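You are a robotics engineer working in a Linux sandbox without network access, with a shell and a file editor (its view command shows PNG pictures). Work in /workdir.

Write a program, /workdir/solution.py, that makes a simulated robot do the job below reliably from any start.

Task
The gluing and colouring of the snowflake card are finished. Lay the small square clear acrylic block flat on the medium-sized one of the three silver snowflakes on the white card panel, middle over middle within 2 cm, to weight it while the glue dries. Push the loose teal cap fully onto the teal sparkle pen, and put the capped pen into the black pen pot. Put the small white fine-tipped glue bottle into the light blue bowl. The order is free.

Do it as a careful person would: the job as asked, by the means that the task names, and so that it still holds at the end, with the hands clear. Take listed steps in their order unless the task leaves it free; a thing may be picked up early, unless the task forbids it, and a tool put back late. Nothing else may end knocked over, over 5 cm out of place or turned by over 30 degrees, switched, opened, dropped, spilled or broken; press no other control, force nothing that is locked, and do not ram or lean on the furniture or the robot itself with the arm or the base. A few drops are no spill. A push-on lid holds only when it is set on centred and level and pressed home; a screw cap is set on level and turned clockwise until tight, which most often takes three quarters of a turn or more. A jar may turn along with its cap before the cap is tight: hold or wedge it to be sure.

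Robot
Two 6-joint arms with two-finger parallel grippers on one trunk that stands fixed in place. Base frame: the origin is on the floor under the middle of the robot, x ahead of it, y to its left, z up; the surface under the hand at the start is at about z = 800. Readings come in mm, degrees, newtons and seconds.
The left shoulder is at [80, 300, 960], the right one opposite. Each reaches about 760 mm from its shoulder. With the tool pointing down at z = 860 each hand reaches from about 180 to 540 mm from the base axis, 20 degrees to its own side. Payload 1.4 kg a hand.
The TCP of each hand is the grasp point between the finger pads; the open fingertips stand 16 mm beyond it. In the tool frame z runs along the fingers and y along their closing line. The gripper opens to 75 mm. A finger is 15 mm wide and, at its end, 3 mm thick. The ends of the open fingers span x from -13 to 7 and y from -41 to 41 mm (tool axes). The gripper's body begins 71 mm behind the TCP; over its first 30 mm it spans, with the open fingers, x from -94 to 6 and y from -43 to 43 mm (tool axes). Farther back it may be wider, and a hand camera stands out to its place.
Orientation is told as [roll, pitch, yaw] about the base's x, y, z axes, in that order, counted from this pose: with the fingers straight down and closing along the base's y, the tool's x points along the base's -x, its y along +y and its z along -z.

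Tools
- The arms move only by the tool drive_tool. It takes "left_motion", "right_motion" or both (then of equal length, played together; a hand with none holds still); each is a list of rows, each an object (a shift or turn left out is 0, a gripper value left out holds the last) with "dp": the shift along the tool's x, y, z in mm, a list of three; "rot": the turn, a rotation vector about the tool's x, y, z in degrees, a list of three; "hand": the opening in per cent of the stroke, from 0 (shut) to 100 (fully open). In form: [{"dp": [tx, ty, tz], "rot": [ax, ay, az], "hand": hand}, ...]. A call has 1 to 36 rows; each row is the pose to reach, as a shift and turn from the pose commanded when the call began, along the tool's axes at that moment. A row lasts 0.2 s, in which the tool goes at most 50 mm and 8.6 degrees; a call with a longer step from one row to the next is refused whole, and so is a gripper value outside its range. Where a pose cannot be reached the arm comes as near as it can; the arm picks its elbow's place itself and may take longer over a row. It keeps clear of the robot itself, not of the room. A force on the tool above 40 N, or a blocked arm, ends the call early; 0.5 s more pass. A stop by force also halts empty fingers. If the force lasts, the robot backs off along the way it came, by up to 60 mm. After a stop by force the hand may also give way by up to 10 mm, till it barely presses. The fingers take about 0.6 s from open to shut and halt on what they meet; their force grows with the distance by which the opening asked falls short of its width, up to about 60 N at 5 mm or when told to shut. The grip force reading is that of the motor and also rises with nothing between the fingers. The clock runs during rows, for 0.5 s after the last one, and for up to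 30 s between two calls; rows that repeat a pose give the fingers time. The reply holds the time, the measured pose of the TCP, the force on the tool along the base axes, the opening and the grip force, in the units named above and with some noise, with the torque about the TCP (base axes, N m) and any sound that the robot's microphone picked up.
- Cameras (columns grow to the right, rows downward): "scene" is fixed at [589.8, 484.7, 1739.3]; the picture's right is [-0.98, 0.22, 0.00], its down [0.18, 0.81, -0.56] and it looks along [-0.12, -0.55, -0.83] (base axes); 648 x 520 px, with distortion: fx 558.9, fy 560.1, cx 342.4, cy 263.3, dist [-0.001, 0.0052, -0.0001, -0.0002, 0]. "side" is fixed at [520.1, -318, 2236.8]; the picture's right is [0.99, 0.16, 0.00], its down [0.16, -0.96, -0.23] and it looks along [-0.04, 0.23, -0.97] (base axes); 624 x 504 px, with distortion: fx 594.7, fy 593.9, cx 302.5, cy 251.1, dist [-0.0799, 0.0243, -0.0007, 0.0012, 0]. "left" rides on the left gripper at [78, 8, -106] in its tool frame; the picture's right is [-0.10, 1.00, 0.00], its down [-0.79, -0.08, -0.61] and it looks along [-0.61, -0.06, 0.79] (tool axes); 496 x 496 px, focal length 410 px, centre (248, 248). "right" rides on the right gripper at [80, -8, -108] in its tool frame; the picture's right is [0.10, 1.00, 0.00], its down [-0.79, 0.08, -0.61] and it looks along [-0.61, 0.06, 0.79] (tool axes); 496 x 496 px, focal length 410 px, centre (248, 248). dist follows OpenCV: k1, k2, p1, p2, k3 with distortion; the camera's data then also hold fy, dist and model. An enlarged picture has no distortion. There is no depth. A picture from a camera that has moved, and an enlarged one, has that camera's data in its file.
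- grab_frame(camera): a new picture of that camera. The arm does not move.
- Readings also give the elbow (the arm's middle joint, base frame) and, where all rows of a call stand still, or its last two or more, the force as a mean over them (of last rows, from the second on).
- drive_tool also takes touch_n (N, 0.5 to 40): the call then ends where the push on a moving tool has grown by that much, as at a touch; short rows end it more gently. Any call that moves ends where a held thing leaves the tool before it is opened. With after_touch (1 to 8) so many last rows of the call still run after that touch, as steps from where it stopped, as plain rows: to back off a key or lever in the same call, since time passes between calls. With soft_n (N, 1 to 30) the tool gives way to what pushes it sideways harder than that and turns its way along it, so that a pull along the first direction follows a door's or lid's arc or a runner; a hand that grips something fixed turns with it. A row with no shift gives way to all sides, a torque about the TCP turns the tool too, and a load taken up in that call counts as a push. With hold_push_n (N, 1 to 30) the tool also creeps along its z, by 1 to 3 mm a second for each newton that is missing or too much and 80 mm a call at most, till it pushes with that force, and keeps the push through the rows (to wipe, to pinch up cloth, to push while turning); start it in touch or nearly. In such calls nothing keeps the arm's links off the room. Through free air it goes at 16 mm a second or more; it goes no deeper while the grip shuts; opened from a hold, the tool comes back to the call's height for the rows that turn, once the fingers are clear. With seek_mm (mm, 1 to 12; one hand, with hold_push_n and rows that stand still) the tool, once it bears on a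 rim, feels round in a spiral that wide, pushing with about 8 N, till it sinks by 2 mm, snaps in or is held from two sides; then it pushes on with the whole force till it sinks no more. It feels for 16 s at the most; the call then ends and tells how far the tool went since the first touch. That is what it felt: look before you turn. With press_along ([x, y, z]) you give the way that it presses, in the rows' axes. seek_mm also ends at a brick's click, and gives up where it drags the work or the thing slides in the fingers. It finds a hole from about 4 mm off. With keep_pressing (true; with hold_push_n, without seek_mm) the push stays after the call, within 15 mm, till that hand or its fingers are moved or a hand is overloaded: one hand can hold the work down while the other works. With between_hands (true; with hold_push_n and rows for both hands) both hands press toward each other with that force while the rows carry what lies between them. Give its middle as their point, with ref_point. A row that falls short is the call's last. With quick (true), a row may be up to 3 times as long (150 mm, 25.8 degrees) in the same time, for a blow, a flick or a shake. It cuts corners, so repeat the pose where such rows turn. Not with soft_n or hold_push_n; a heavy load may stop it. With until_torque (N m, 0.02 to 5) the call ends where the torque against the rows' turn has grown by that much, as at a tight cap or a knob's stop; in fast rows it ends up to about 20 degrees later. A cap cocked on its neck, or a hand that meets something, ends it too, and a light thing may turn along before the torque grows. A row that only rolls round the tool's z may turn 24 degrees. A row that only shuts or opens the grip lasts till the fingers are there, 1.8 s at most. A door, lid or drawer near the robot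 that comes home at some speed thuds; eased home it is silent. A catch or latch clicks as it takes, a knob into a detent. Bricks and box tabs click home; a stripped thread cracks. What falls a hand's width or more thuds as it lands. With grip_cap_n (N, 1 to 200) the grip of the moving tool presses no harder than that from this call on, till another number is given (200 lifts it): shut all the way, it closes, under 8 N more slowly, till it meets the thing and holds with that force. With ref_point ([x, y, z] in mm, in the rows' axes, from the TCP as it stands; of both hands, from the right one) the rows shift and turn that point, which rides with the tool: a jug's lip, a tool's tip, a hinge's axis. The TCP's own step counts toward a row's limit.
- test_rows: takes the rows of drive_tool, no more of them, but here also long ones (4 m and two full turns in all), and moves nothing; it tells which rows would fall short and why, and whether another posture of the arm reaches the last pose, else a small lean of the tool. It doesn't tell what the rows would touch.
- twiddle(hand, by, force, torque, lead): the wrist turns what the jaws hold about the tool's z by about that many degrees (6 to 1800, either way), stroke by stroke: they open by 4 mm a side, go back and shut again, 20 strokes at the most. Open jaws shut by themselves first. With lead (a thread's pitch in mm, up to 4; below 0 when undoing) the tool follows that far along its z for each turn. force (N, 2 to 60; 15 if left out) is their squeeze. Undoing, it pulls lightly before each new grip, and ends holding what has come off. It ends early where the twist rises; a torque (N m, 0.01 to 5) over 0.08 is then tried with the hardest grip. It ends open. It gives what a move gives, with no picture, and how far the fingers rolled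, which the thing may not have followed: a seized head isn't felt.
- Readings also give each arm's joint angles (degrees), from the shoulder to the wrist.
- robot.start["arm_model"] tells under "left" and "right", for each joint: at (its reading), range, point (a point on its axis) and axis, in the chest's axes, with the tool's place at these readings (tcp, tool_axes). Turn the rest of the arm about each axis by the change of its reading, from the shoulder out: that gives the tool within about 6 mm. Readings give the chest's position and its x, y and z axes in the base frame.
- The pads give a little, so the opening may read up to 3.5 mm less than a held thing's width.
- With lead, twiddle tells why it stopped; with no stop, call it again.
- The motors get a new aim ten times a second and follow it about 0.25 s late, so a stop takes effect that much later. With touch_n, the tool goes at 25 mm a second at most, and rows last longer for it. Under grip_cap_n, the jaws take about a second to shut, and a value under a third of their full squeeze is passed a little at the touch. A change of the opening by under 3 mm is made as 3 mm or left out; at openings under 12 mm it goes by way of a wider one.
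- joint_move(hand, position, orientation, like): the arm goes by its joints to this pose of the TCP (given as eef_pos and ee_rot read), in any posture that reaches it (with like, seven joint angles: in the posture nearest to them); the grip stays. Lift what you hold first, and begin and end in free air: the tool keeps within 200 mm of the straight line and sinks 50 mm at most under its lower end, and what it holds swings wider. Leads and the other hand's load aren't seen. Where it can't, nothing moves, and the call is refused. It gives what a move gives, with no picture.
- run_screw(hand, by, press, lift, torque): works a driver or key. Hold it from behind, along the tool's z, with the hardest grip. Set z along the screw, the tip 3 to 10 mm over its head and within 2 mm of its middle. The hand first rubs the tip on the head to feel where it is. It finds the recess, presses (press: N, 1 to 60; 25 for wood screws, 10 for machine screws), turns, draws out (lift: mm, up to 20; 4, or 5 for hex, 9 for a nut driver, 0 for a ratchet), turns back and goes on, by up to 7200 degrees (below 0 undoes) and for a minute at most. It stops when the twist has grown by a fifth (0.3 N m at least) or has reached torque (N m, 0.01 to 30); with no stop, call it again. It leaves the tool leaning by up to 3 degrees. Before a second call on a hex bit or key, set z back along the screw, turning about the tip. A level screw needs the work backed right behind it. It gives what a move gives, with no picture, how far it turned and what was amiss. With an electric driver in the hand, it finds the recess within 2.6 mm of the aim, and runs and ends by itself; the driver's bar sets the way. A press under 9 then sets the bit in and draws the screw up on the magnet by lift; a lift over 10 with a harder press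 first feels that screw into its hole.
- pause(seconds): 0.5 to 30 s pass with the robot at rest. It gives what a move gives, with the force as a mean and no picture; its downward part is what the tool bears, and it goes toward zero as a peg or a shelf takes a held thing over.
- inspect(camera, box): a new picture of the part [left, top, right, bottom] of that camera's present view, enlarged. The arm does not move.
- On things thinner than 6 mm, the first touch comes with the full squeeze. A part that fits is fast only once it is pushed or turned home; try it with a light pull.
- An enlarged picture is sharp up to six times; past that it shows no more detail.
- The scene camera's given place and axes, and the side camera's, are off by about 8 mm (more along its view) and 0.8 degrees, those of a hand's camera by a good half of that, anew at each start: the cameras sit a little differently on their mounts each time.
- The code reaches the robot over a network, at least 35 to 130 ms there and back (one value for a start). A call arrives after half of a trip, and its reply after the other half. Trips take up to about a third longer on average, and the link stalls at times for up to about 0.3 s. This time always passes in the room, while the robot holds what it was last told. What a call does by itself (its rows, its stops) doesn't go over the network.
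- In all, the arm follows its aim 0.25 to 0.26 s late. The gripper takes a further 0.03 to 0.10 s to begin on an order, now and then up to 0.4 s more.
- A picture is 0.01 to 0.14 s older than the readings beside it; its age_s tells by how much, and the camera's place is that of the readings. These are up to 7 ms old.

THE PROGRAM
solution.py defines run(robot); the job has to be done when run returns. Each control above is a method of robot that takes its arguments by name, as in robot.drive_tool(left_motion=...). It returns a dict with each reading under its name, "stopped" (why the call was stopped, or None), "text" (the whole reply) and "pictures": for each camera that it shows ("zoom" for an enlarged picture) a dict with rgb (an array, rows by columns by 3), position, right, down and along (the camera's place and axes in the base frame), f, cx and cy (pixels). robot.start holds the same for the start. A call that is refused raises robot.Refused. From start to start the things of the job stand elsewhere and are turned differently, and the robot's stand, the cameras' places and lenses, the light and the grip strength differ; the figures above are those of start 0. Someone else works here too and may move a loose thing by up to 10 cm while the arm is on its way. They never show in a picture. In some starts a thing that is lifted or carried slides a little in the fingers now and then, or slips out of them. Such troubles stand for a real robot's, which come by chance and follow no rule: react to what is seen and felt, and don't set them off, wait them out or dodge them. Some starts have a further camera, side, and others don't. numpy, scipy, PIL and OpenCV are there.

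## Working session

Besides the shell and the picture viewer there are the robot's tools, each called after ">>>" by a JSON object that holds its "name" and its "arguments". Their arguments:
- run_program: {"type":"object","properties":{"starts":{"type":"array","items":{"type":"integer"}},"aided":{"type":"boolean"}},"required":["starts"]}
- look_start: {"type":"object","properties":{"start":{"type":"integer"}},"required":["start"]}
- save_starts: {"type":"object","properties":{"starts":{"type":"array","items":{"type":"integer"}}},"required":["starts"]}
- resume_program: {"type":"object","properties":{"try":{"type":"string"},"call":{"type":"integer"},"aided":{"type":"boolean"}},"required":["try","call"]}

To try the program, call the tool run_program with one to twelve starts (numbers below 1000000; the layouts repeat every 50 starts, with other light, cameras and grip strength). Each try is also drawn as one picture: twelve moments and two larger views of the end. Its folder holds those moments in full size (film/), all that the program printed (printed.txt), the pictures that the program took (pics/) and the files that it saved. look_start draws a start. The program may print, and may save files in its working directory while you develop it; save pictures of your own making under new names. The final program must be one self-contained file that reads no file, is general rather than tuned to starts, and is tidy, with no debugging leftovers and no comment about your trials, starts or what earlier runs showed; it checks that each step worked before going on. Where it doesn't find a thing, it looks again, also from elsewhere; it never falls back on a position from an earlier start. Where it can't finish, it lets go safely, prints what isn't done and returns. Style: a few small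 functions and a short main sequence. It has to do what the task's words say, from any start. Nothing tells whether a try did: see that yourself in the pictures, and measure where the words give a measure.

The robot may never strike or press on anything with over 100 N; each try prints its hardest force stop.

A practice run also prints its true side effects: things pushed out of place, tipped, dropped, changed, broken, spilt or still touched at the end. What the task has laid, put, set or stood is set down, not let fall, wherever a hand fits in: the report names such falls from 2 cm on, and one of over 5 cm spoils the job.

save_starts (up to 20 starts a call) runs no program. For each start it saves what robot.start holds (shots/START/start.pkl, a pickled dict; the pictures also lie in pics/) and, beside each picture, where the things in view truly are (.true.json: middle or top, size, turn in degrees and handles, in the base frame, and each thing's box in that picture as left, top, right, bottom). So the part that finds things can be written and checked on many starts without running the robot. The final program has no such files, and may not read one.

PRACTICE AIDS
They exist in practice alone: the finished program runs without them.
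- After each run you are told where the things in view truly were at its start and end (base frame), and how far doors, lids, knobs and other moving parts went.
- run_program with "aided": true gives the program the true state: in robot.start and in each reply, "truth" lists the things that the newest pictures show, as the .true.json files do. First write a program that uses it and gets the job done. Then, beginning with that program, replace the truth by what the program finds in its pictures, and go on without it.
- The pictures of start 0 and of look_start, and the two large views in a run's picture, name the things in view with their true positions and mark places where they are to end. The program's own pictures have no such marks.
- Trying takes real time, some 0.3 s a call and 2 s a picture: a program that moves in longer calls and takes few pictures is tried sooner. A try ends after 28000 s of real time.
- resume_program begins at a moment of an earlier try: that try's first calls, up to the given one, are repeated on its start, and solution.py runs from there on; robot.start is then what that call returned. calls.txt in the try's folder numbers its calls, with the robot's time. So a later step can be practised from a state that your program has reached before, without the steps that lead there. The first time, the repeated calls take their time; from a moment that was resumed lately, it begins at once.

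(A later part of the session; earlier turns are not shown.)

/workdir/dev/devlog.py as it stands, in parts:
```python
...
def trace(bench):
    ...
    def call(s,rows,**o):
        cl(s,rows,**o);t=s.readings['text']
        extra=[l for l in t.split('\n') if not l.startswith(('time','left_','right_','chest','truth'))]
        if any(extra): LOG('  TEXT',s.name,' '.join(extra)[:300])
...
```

```bash
cd /workdir && cat runs/011_start0/log.txt | cut -c1-220 | head -60
```

```text
  TEXT left left joints allow a turn about the tool's z of: [120.0, -120.0]
  TEXT right right joints allow a turn about the tool's z of: [120.0, -120.0]
  TEXT left left joints allow a turn about the tool's z of: [110.0, -140.0]
  TEXT left left joints allow a turn about the tool's z of: [110.0, -140.0]
  TEXT right right joints allow a turn about the tool's z of: [140.0, -110.0]
  TEXT right right joints allow a turn about the tool's z of: [140.0, -110.0]
10s inspect scene pen pot@[249.5 192.  898. ]/0:0.08 ->  cpu0.1
10s inspect side pen pot@[434.  268.5 898. ]/0:0.62 -> pen pot@[434.5 268.  898. ]/0:0.59 cpu0.1
  TEXT left left joints allow a turn about the tool's z of: [120.0, -120.0]
  TEXT left left joints allow a turn about the tool's z of: [120.0, -120.0]
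  TEXT left left joints allow a turn about the tool's z of: [60.0, 0.0]
  TEXT left left joints allow a turn about the tool's z of: [60.0, 0.0]
  TEXT left left joints allow a turn about the tool's z of: [90.0, -150.0]
  TEXT left left joints allow a turn about the tool's z of: [90.0, -150.0]
  TEXT left left joints allow a turn about the tool's z of: [0.0, -10.0]
  TEXT left left joints allow a turn about the tool's z of: [20.0, -210.0]
  TEXT left left joints allow a turn about the tool's z of: [20.0, -210.0]
  TEXT left left joints allow a turn about the tool's z of: [20.0, -50.0]
  TEXT left left joints allow a turn about the tool's z of: [10.0, -50.0]
  TEXT left left joints allow a turn about the tool's z of: [110.0, -140.0]
  TEXT right right joints allow a turn about the tool's z of: [120.0, -120.0]
  TEXT right right joints allow a turn about the tool's z of: [120.0, -120.0]
  TEXT right right joints allow a turn about the tool's z of: [210.0, -20.0]
  TEXT right right joints allow a turn about the tool's z of: [210.0, -20.0]
  TEXT right right joints allow a turn about the tool's z of: [10.0, -10.0]
  TEXT right right joints allow a turn about the tool's z of: [10.0, -10.0]
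  TEXT right right joints allow a turn about the tool's z of: [20.0, -10.0]
  TEXT right right joints allow a turn about the tool's z of: [10.0, -10.0]
  TEXT right right joints allow a turn about the tool's z of: [10.0, -10.0]
  TEXT right right joints allow a turn about the tool's z of: [150.0, -90.0]
  TEXT right right joints allow a turn about the tool's z of: [150.0, -90.0]
  TEXT right right joints allow a turn about the tool's z of: [20.0, -210.0]
  TEXT right right joints allow a turn about the tool's z of: [140.0, -110.0]
98s inspect scene pen pot@[434.5 268.  898. ]/0:0.59 -> pen pot@[449.5 279.5 898. ]/0:0.66 cpu0.1
98s inspect scene bowl@[ 490.7 -329.5  841. ]/0:0.68 -> bowl@[ 490.7 -330.   841. ]/0:0.79 cpu0.1
98s inspect scene pen@[498.2  99.  805.5]/90:0.50 -> pen@[498.2  99.  805.5]/90:0.69 cpu0.4
98s inspect scene glue bottle@[ 574.7 -119.5  812. ]/0:0.49 -> glue bottle@[ 574.7 -120.   812. ]/0:0.60 cpu0.3
98s inspect scene block@[457.7 -38.3 805. ]/62:0.44 -> block@[456.3 -39.2 805. ]/60:0.62 cpu0.1
98s inspect scene block@[322.1 308.4 805. ]/60:0.30 -> block@[321.9 309.1 805. ]/62:0.27 cpu0.1
98s inspect scene cap@[ 802.4 -501.8  805.3]/91:0.24 ->  cpu0.1
98s inspect scene cap@[ 802.6 -466.8  805.3]/88:0.20 ->  cpu0.1
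98s inspect scene cap@[ 798.2 -479.   820. ]/0:0.18 ->  cpu0.0
98s inspect side cap@[562.7 129.5 820. ]/0:0.13 -> cap@[562.7 130.  820. ]/0:0.33 cpu0.0
flake [ 3.3 -0.5  0. ]
  pen pot 0.66 [ 3.5 -0.5] 0
  bowl 0.79 [3.7 2. ] 0
  pen 0.69 [3.2 0. ] 90
  glue bottle 0.6 [-0.3  0. ] 0
  block 0.62 [ 4.3 -0.2] 60
  cap 0.33 [2.7 0. ] 0
98s inspect scene bowl@[ 490.7 -330.   841. ]/0:0.79 -> bowl@[ 490.7 -330.   841. ]/0:0.77 cpu0.1
98s inspect scene glue bottle@[ 574.7 -120.   812. ]/0:0.60 -> glue bottle@[ 574.7 -120.   812. ]/-0:0.60 cpu0.3
98s best_grasp glue bottle@[ 574.7 -120.   812. ]/-0:0.60 -> right h0 p65 a0 cpu0.1
  TEXT left left joints allow a turn about the tool's z of: [110.0, -140.0]
  TEXT right right joints allow a turn about the tool's z of: [140.0, -110.0]
  TEXT right right joints allow a turn about the tool's z of: [100.0, -140.0]
  TEXT right right joints allow a turn about the tool's z of: [100.0, -140.0]
  TEXT right right joints allow a turn about the tool's z of: [100.0, -140.0]
  TEXT right right joints allow a turn about the tool's z of: [100.0, -140.0]
  TEXT right right joints allow a turn about the tool's z of: [100.0, -140.0]
```

```bash
cd /workdir && sed -i "s/if not l.startswith(('time','left_','right_','chest','truth'))/if not l.startswith(('time','left_','right_','chest','truth')) and 'joints allow' not in l/" dev/devlog.py; grep -v "joints allow" runs/011_start0/log.txt | cut -c1-200 | tail -12
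```

```text
98s inspect scene bowl@[ 490.7 -330.   841. ]/0:0.79 -> bowl@[ 490.7 -330.   841. ]/0:0.77 cpu0.1
98s inspect scene glue bottle@[ 574.7 -120.   812. ]/0:0.60 -> glue bottle@[ 574.7 -120.   812. ]/-0:0.60 cpu0.3
98s best_grasp glue bottle@[ 574.7 -120.   812. ]/-0:0.60 -> right h0 p65 a0 cpu0.1
  grip right 23.7 12.2 [ 567.1 -121.6  817.6] [-6.6, -1.7, 0.0]
130s pick_up -> right cpu0.7
130s inspect scene bowl@[ 490.7 -330.   841. ]/0:0.77 ->  cpu0.1
142s inspect left bowl@[ 485.7 -331.5  841. ]/0:0.15 ->  cpu0.1
155s inspect left bowl@[ 488.7 -332.5  841. ]/0:0.43 -> bowl@[ 488.7 -333.5  841. ]/0:0.56 cpu0.1
172s inspect scene block@[456.3 -39.2 805. ]/60:0.62 -> block@[456.3 -39.2 805. ]/61:0.62 cpu0.1
172s best_grasp block@[456.3 -39.2 805. ]/61:0.62 -> left h270 p42 a-15 cpu0.0
  grip left 47.0 29.3 [438.2 -31.7 817.3] [-1.0, 1.8, 2.3]
194s pick_up -> left cpu1.4
```

View /workdir/runs/011_start0/film.png

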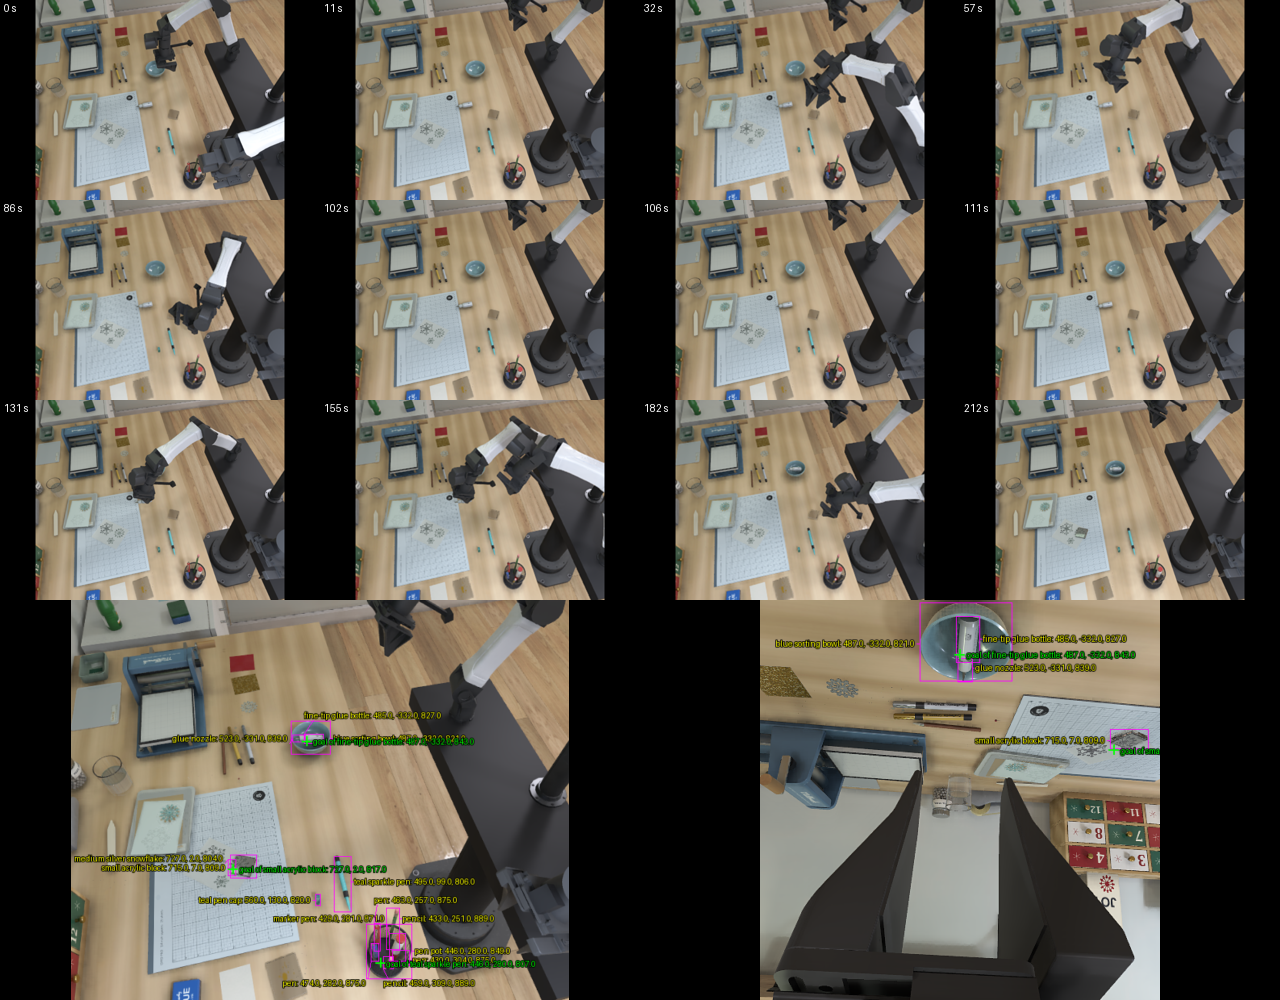

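```bash
cd /workdir && ls -la . src dev runs && wc -l src/*.py
```

```text
.:
total 92
drwxr-xr-x 10 agent agent  4096 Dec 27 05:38 .
drwxr-xr-x 22 root  root   4096 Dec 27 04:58 ..
drwxr-xr-x  2 agent agent  4096 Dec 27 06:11 __pycache__
drwxr-xr-x  3 agent agent  4096 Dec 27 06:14 dev
drwxr-xr-x  2 agent agent  4096 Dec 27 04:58 pics
drwxr-xr-x 18 agent agent  4096 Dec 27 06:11 runs
drwxr-xr-x 42 agent agent  4096 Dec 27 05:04 shots
-rw-r--r--  1 agent agent 46580 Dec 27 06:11 solution.py
drwxr-xr-x  2 agent agent  4096 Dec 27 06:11 src
drwxr-xr-x  3 agent agent  4096 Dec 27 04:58 start0
drwxr-xr-x  2 agent agent  4096 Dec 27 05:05 v

dev:
total 62520
drwxr-xr-x  3 agent agent     4096 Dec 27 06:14 .
drwxr-xr-x 10 agent agent     4096 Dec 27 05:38 ..
drwxr-xr-x  2 agent agent     4096 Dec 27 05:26 __pycache__
-rwxr-xr-x  1 agent agent      250 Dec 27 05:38 build.sh
-rw-r--r--  1 agent agent   348983 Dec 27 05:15 cal1.pkl
-rw-r--r--  1 agent agent     1229 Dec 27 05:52 cal2.py
-rw-r--r--  1 agent agent      616 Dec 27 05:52 cal3.py
-rw-r--r--  1 agent agent     1494 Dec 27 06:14 devlog.py
-rw-r--r--  1 agent agent      847 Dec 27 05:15 evalcal.py
-rw-r--r--  1 agent agent     1274 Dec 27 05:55 feas.py
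-rw-r--r--  1 agent agent     1082 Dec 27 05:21 fitcal.py
-rw-r--r--  1 agent agent     1178 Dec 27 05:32 fl_proto.py
-rw-r--r--  1 agent agent     1635 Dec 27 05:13 geo.py
-rw-r--r--  1 agent agent     1665 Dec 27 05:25 kin.py
-rw-r--r--  1 agent agent      719 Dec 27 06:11 m_a.py
-rw-r--r--  1 agent agent     2883 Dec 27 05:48 m_data.py
-rw-r--r--  1 agent agent  2433766 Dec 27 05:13 mat.pkl
-rw-r--r--  1 agent agent  2433766 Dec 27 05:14 mat2.pkl
-rw-r--r--  1 agent agent     2746 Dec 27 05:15 matpose.py
-rw-r--r--  1 agent agent      613 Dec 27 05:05 mont.py
-rw-r--r--  1 agent agent      809 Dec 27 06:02 overlay.py
-rw-r--r--  1 agent agent      582 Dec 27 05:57 recal.py
-rw-r--r--  1 agent agent      366 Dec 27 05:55 rp.py
-rw-r--r--  1 agent agent    44395 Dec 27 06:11 sol.py
-rw-r--r--  1 agent agent      952 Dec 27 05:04 summ.py
-rw-r--r--  1 agent agent      982 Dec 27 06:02 t_det.py
-rw-r--r--  1 agent agent     1102 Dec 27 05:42 t_flake.py
-rw-r--r--  1 agent agent      725 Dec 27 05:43 t_flake2.py
-rw-r--r--  1 agent agent     1410 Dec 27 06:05 t_wide.py
-rw-r--r--  1 agent agent 58644647 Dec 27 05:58 views010.pkl

runs:
total 72
drwxr-xr-x 18 agent agent 4096 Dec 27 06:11 .
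drwxr-xr-x 10 agent agent 4096 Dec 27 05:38 ..
drwxr-xr-x  4 agent agent 4096 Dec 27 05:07 003_start3
drwxr-xr-x  4 agent agent 4096 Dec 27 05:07 004_start3
drwxr-xr-x  4 agent agent 4096 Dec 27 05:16 005_start1
drwxr-xr-x  4 agent agent 4096 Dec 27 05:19 006_start12
drwxr-xr-x  4 agent agent 4096 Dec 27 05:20 006_start6
drwxr-xr-x  4 agent agent 4096 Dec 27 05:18 006_start9
drwxr-xr-x  4 agent agent 4096 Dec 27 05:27 007_start17
drwxr-xr-x  4 agent agent 4096 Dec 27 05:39 008_start17
drwxr-xr-x  4 agent agent 4096 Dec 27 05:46 009_start17
drwxr-xr-x  4 agent agent 4096 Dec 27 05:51 010_start0
drwxr-xr-x  4 agent agent 4096 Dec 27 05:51 010_start17
drwxr-xr-x  4 agent agent 4096 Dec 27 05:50 010_start21
drwxr-xr-x  4 agent agent 4096 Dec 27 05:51 010_start26
drwxr-xr-x  4 agent agent 4096 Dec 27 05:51 010_start33
drwxr-xr-x  4 agent agent 4096 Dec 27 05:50 010_start9
drwxr-xr-x  4 agent agent 4096 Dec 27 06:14 011_start0

src:
total 68
drwxr-xr-x  2 agent agent 4096 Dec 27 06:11 .
drwxr-xr-x 10 agent agent 4096 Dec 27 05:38 ..
-rw-r--r--  1 agent agent  664 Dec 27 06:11 00_head.py
-rw-r--r--  1 agent agent 3721 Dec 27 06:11 10_geometry.py
-rw-r--r--  1 agent agent 6705 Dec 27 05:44 20_pictures.py
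-rw-r--r--  1 agent agent 8411 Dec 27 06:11 25_things.py
-rw-r--r--  1 agent agent 9940 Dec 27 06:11 30_arm.py
-rw-r--r--  1 agent agent 3476 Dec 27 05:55 40_calib.py
-rw-r--r--  1 agent agent 4452 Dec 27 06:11 50_bench.py
-rw-r--r--  1 agent agent 7026 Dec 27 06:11 60_handling.py
   25 src/00_head.py
  111 src/10_geometry.py
  143 src/20_pictures.py
  187 src/25_things.py
  208 src/30_arm.py
   75 src/40_calib.py
   94 src/50_bench.py
  159 src/60_handling.py
 1002 total
```

```bash
cd /workdir && cat src/00_head.py src/10_geometry.py src/20_pictures.py
```

```text
"""Weight the snowflake with the block, cap the teal pen and pot it, put the glue in the bowl.

Lengths are in mm and angles in degrees, in the base frame. A pose is (position, tool axes).
"""
from contextlib import suppress
from dataclasses import dataclass
from functools import lru_cache
from itertools import islice, product

import cv2
import numpy as np
from scipy import ndimage, signal
from scipy.optimize import least_squares
from scipy.spatial.distance import cdist
from scipy.spatial.transform import Rotation

X, Y, Z = np.eye(3)
TABLE, MAT, CARD = 800.0, 803.0, 804.0
GRID_PITCH = 25.4


class Trouble(Exception):
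    """A step did not work out."""


# ---------------------------------------------------------------- geometry

SIDES = {"left": 1, "right": -1}
TOOL_DOWN = np.diag([-1.0, 1.0, -1.0])
LINKS = np.array([264.0, 252.24, 74.0])
FOREARM_BEND = 13.76
WRIST_TO_TCP = np.array([44.0, 0.0, 166.3])
JOINT_MIN = np.array([-148, -88, 2, -88, 2, -118])
JOINT_MAX = np.array([173, 118, 175, 88, 178, 118])
JOINT_STIFFNESS = np.array([80, 80, 80, 10, 10, 10])  # N m per radian


def unit(v):
    return v / np.linalg.norm(v)


def turn(vector):
    return Rotation.from_rotvec(vector, degrees=True).as_matrix()


def turn_vector(matrix):
    return Rotation.from_matrix(matrix).as_rotvec(degrees=True)


def level(heading):
    return np.array([np.cos(np.radians(heading)), np.sin(np.radians(heading)), 0.0])


def bearing(v):
    return np.degrees(np.arctan2(v[1], v[0]))


def attitude(heading, pitch, roll=0.0):
    """Tool axes with the fingers pointing along heading, pitch degrees below level."""
    return turn(Z * heading) @ turn(Y * (pitch - 90)) @ turn(Z * roll) @ TOOL_DOWN


def compose(a, b):
    return a[0] + a[1] @ b[0], a[1] @ b[1]


def inverse(pose):
    return -pose[1].T @ pose[0], pose[1].T


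def nudge(pose, step):
    """The pose after a shift and turn (six numbers) along its own axes."""
    return compose(pose, (step[:3], turn(step[3:])))


def difference(a, b):
    """The step that nudges pose a onto pose b."""
    shift, axes = compose(inverse(a), b)
    return np.r_[shift, turn_vector(axes)]


def shifted(pose, shift):
    return pose[0] + shift, pose[1]


def placed(pose, points):
    return points @ pose[1].T + pose[0]


def turn_onto(a, b):
    """The shortest turn that takes direction a to direction b."""
    return Rotation.align_vectors([b], [a])[0].as_matrix()


def link_angles(q):
    return np.radians([q[1], q[1] + q[2] - FOREARM_BEND, q[1] + q[2] + q[3]])


def arm_points(side, q):
    """Elbow, wrist pitch joint and wrist yaw joint."""
    angles = link_angles(q)
    out, up = 20 + np.cumsum(LINKS * np.sin(angles)), np.cumsum(LINKS * np.cos(angles))
    return [60, 300 * side, 960] + np.outer(out, level(-side * q[0])) + np.outer(up, Z)


def forward(side, q):
    wrist = [q[1] + q[2] + q[3] - 180, side * (q[4] - 90), side * q[5]]
    axes = turn(Z * -side * q[0]) @ Rotation.from_euler("YXZ", wrist, degrees=True).as_matrix()
    axes = axes @ TOOL_DOWN
    return arm_points(side, q)[2] + axes @ WRIST_TO_TCP, axes


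def solve_joints(side, pose):
    """Joint angles for a pose, and the room (mm or degrees) left to the nearest limit."""
    wrist = pose[0] - pose[1] @ WRIST_TO_TCP - [60, 300 * side, 960]
    swing = bearing(wrist)
    local = turn(Z * -swing) @ pose[1] @ TOOL_DOWN
    pitch, yaw, roll = Rotation.from_matrix(local).as_euler("YXZ", degrees=True)
    out = np.hypot(*wrist[:2]) - 20 + LINKS[2] * np.sin(np.radians(pitch))
    up = wrist[2] + LINKS[2] * np.cos(np.radians(pitch))
    a, b, span = LINKS[0], LINKS[1], np.hypot(out, up)
    bend = np.arccos(np.clip((span**2 - a**2 - b**2) / (2 * a * b), -1, 1))
    shoulder = np.degrees(np.arctan2(out, up) - np.arctan2(b * np.sin(bend), a + b * np.cos(bend)))
    elbow = np.degrees(bend) + FOREARM_BEND
    q = np.array([-side * swing, shoulder, elbow, pitch + 180 - shoulder - elbow,
                  90 + side * yaw, side * roll])
    return q, min(a + b - span, *(q - JOINT_MIN), *(JOINT_MAX - q))


def yielding(side, pose, force):
    """How far, in degrees, each soft joint gives under a force at the TCP."""
    q = solve_joints(side, pose)[0]
    levers = np.array([forward(side, q + step)[0] - forward(side, q - step)[0] for step in 0.5 * np.eye(6)])
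    return np.degrees(np.degrees(levers) / 1000 @ force / JOINT_STIFFNESS)


# ---------------------------------------------------------------- pictures

def camera_pose(picture):
    axes = np.array([picture["right"], picture["down"], picture["along"]], float)
    return np.array(picture["position"], float), Rotation.from_matrix(axes.T).as_matrix()


@dataclass
class View:
    """A picture with its camera's corrected pose and its colour for the grey of the mat."""
    picture: dict
    pose: tuple
    grey: np.ndarray

    def nudged(self, step):
        return View(self.picture, nudge(self.pose, step), self.grey)

    def project(self, points):
        local = (points - self.pose[0]) @ self.pose[1]
        depth = np.maximum(local[..., 2], 1.0)
        x, y, p = local[..., 0] / depth, local[..., 1] / depth, self.picture
        k1, k2, p1, p2, k3 = p.get("dist", np.zeros(5))
        r2 = x * x + y * y
        gain = 1 + r2 * (k1 + r2 * (k2 + r2 * k3))
        u = x * gain + 2 * p1 * x * y + p2 * (r2 + 2 * x * x)
        v = y * gain + 2 * p2 * x * y + p1 * (r2 + 2 * y * y)
        return np.stack([p["cx"] + p["f"] * u, p["cy"] + p.get("fy", p["f"]) * v], axis=-1)

    def sample(self, points):
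        """Log colours, relative to the mat, at a grid of points, and which of them are in view."""
        rgb = self.picture["rgb"]
        pixels = (self.project(points) - 0.5).astype(np.float32)
        seen = ((pixels > 0) & (pixels < np.array(rgb.shape[1::-1]) - 1)).all(axis=-1)
        colour = cv2.remap(np.ascontiguousarray(rgb), pixels[..., 0], pixels[..., 1],
                           cv2.INTER_LINEAR, borderMode=cv2.BORDER_REPLICATE)
        return np.log((colour + 8.0) / (self.grey + 8.0)).astype(np.float32), seen


def patch(middle, half, step, along=X, across=Y):
    """A grid of points in a plane: columns run along the first direction, rows along the second."""
    u, v = (np.arange(-round(h / step), round(h / step) + 1) * step for h in np.broadcast_to(half, 2))
    return middle + u[None, :, None] * along + v[:, None, None] * across


def at_height(point, z):
    return np.array([point[0], point[1], z], float)


def teal(colour):
    return colour[..., 1] - colour[..., 0]


def peak(score):
    return np.unravel_index(np.argmax(score), score.shape)


def averaged(image, kernel):
    return signal.fftconvolve(image, kernel / abs(kernel).sum(), "same")


def find_flake(view, near, half):
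    """The medium silver snowflake: untinted spokes all round, out to 25 mm, then bare card."""
    points = patch(at_height(near, CARD), half, 1.0)
    colour, seen = view.sample(points)
    light = np.clip(160 + 50 * colour.mean(axis=2), 0, 255)
    ink = np.clip((light - cv2.medianBlur(light.astype(np.uint8), 41)) / 50, -0.2, 0.2) * seen
    y, x = np.mgrid[-31:32, -31:32]
    radius = np.hypot(x, y)
    disc, ring = (radius > 9) & (radius < 25), (radius > 27) & (radius < 31)
    star = disc * np.exp(12j * np.arctan2(y, x))
    spokes = np.maximum(abs(averaged(ink, star)), abs(averaged(abs(ink), star)))
    inside, beyond = averaged(abs(ink), disc) + 0.01, averaged(abs(ink), ring)
    tint = averaged(teal(colour), disc) - averaged(teal(colour), ring)
    score = spokes / np.sqrt(inside) * np.clip(1.3 - beyond / inside, 0, 1) * np.clip(1.5 - 30 * tint, 0, 1)
    return points[peak(score)], score.max()


def grid_crossings(view, near):
    """Where the heavy lines of the mat's inch grid seem to cross."""
    points = patch(at_height(near, MAT), 200, 0.5)
    colour, seen = view.sample(points)
    light = colour.mean(axis=2)
    ridges = [ndimage.gaussian_filter(light, sigma, order=order)
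              for sigma, order in (((2.0, 9), (2, 0)), ((9, 2.0), (0, 2)))]
    score = np.minimum(*ridges) * ndimage.minimum_filter(seen, 25)
    return points[(score == ndimage.maximum_filter(score, 61)) & (score > 0.001)]


def fit_lattice(points):
    """The mapping from the points to grid cells that most of them agree with, and those points."""
    best = None, np.zeros(len(points), bool)
    seeds = points[np.argsort(np.linalg.norm(points - np.median(points, axis=0), axis=1))[:20]]
    for seed, pitch in product(seeds, GRID_PITCH * np.array([0.8, 0.9, 1, 1.12, 1.25, 1.4])):
        mapping = np.vstack([np.c_[np.eye(2), -seed] / pitch, Z])
        for reach, slack in ((1.8, 0.2), (2.8, 0.15), (4, 0.1), (6, 0.08), (16, 0.06), (16, 0.04)):
            cells = cv2.perspectiveTransform(points[None], mapping)[0]
            good = (abs(cells - cells.round()).max(axis=1) < slack) & (np.linalg.norm(cells, axis=1) < reach)
            if good.sum() < 6 or min(np.ptp(cells[good].round(), axis=0)) < 1:
                break
            if reach < 4:
                mapping[:2] = np.linalg.lstsq(np.c_[points[good], np.ones(good.sum())], cells[good].round(), rcond=None)[0].T
            else:
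                mapping = cv2.findHomography(points[good], cells[good].round())[0]
            if mapping is None:
                break
        else:
            best = max(best, (mapping, good), key=lambda fit: fit[1].sum())
    return best


def pose_over_mat(view, near):
    """The camera's pose in the axes of the mat's grid, counted from the snowflake, or None."""
    crossings = grid_crossings(view, near)
    mapping, good = fit_lattice(crossings[:, :2]) if len(crossings) else (None, [])
    if sum(good) < 20:
        return None
    cells = cv2.perspectiveTransform(np.vstack([near, crossings[good]])[None, :, :2], mapping)[0]
    marks = at_height(near, MAT) + np.c_[(cells[1:].round() - cells[0]) * GRID_PITCH, np.zeros(sum(good))]
    pixels = view.project(crossings[good])
    fit = least_squares(lambda step: (view.nudged(step).project(marks) - pixels).ravel(),
                        np.zeros(6), loss="soft_l1", f_scale=0.5)
    flake, score = find_flake(view.nudged(fit.x), near, 110)
    return shifted(nudge(view.pose, fit.x), -flake) if score > 0.06 else None


def mat_colour(view, flake):
    colour, seen = view.sample(patch(at_height(flake, MAT), 90, 3.0))
    return np.exp(np.median(colour[seen], axis=0)) * (view.grey + 8) - 8


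def fingertip_pixels(pictures):
    """The tips of the open fingers, which alone stay dark in all of a hand camera's pictures."""
    light = np.max([p["rgb"] for p in pictures], axis=(0, 3)).astype(np.float32)
    tips = []
    for left in (90, 290):
        window = cv2.GaussianBlur(light, (0, 0), 0.8)[160:320, left:left + 120]
        limit = (np.percentile(window[-30:], 15) + np.median(window[:25])) / 2
        labels = ndimage.label(window < limit)[0]
        rows, columns = np.nonzero(labels == np.argmax(np.bincount(labels[-1])[1:]) + 1)
        tips.append([left + columns[rows <= rows.min() + 3].mean() + 0.5, 160 + rows.min()])
    return np.array(tips)
```

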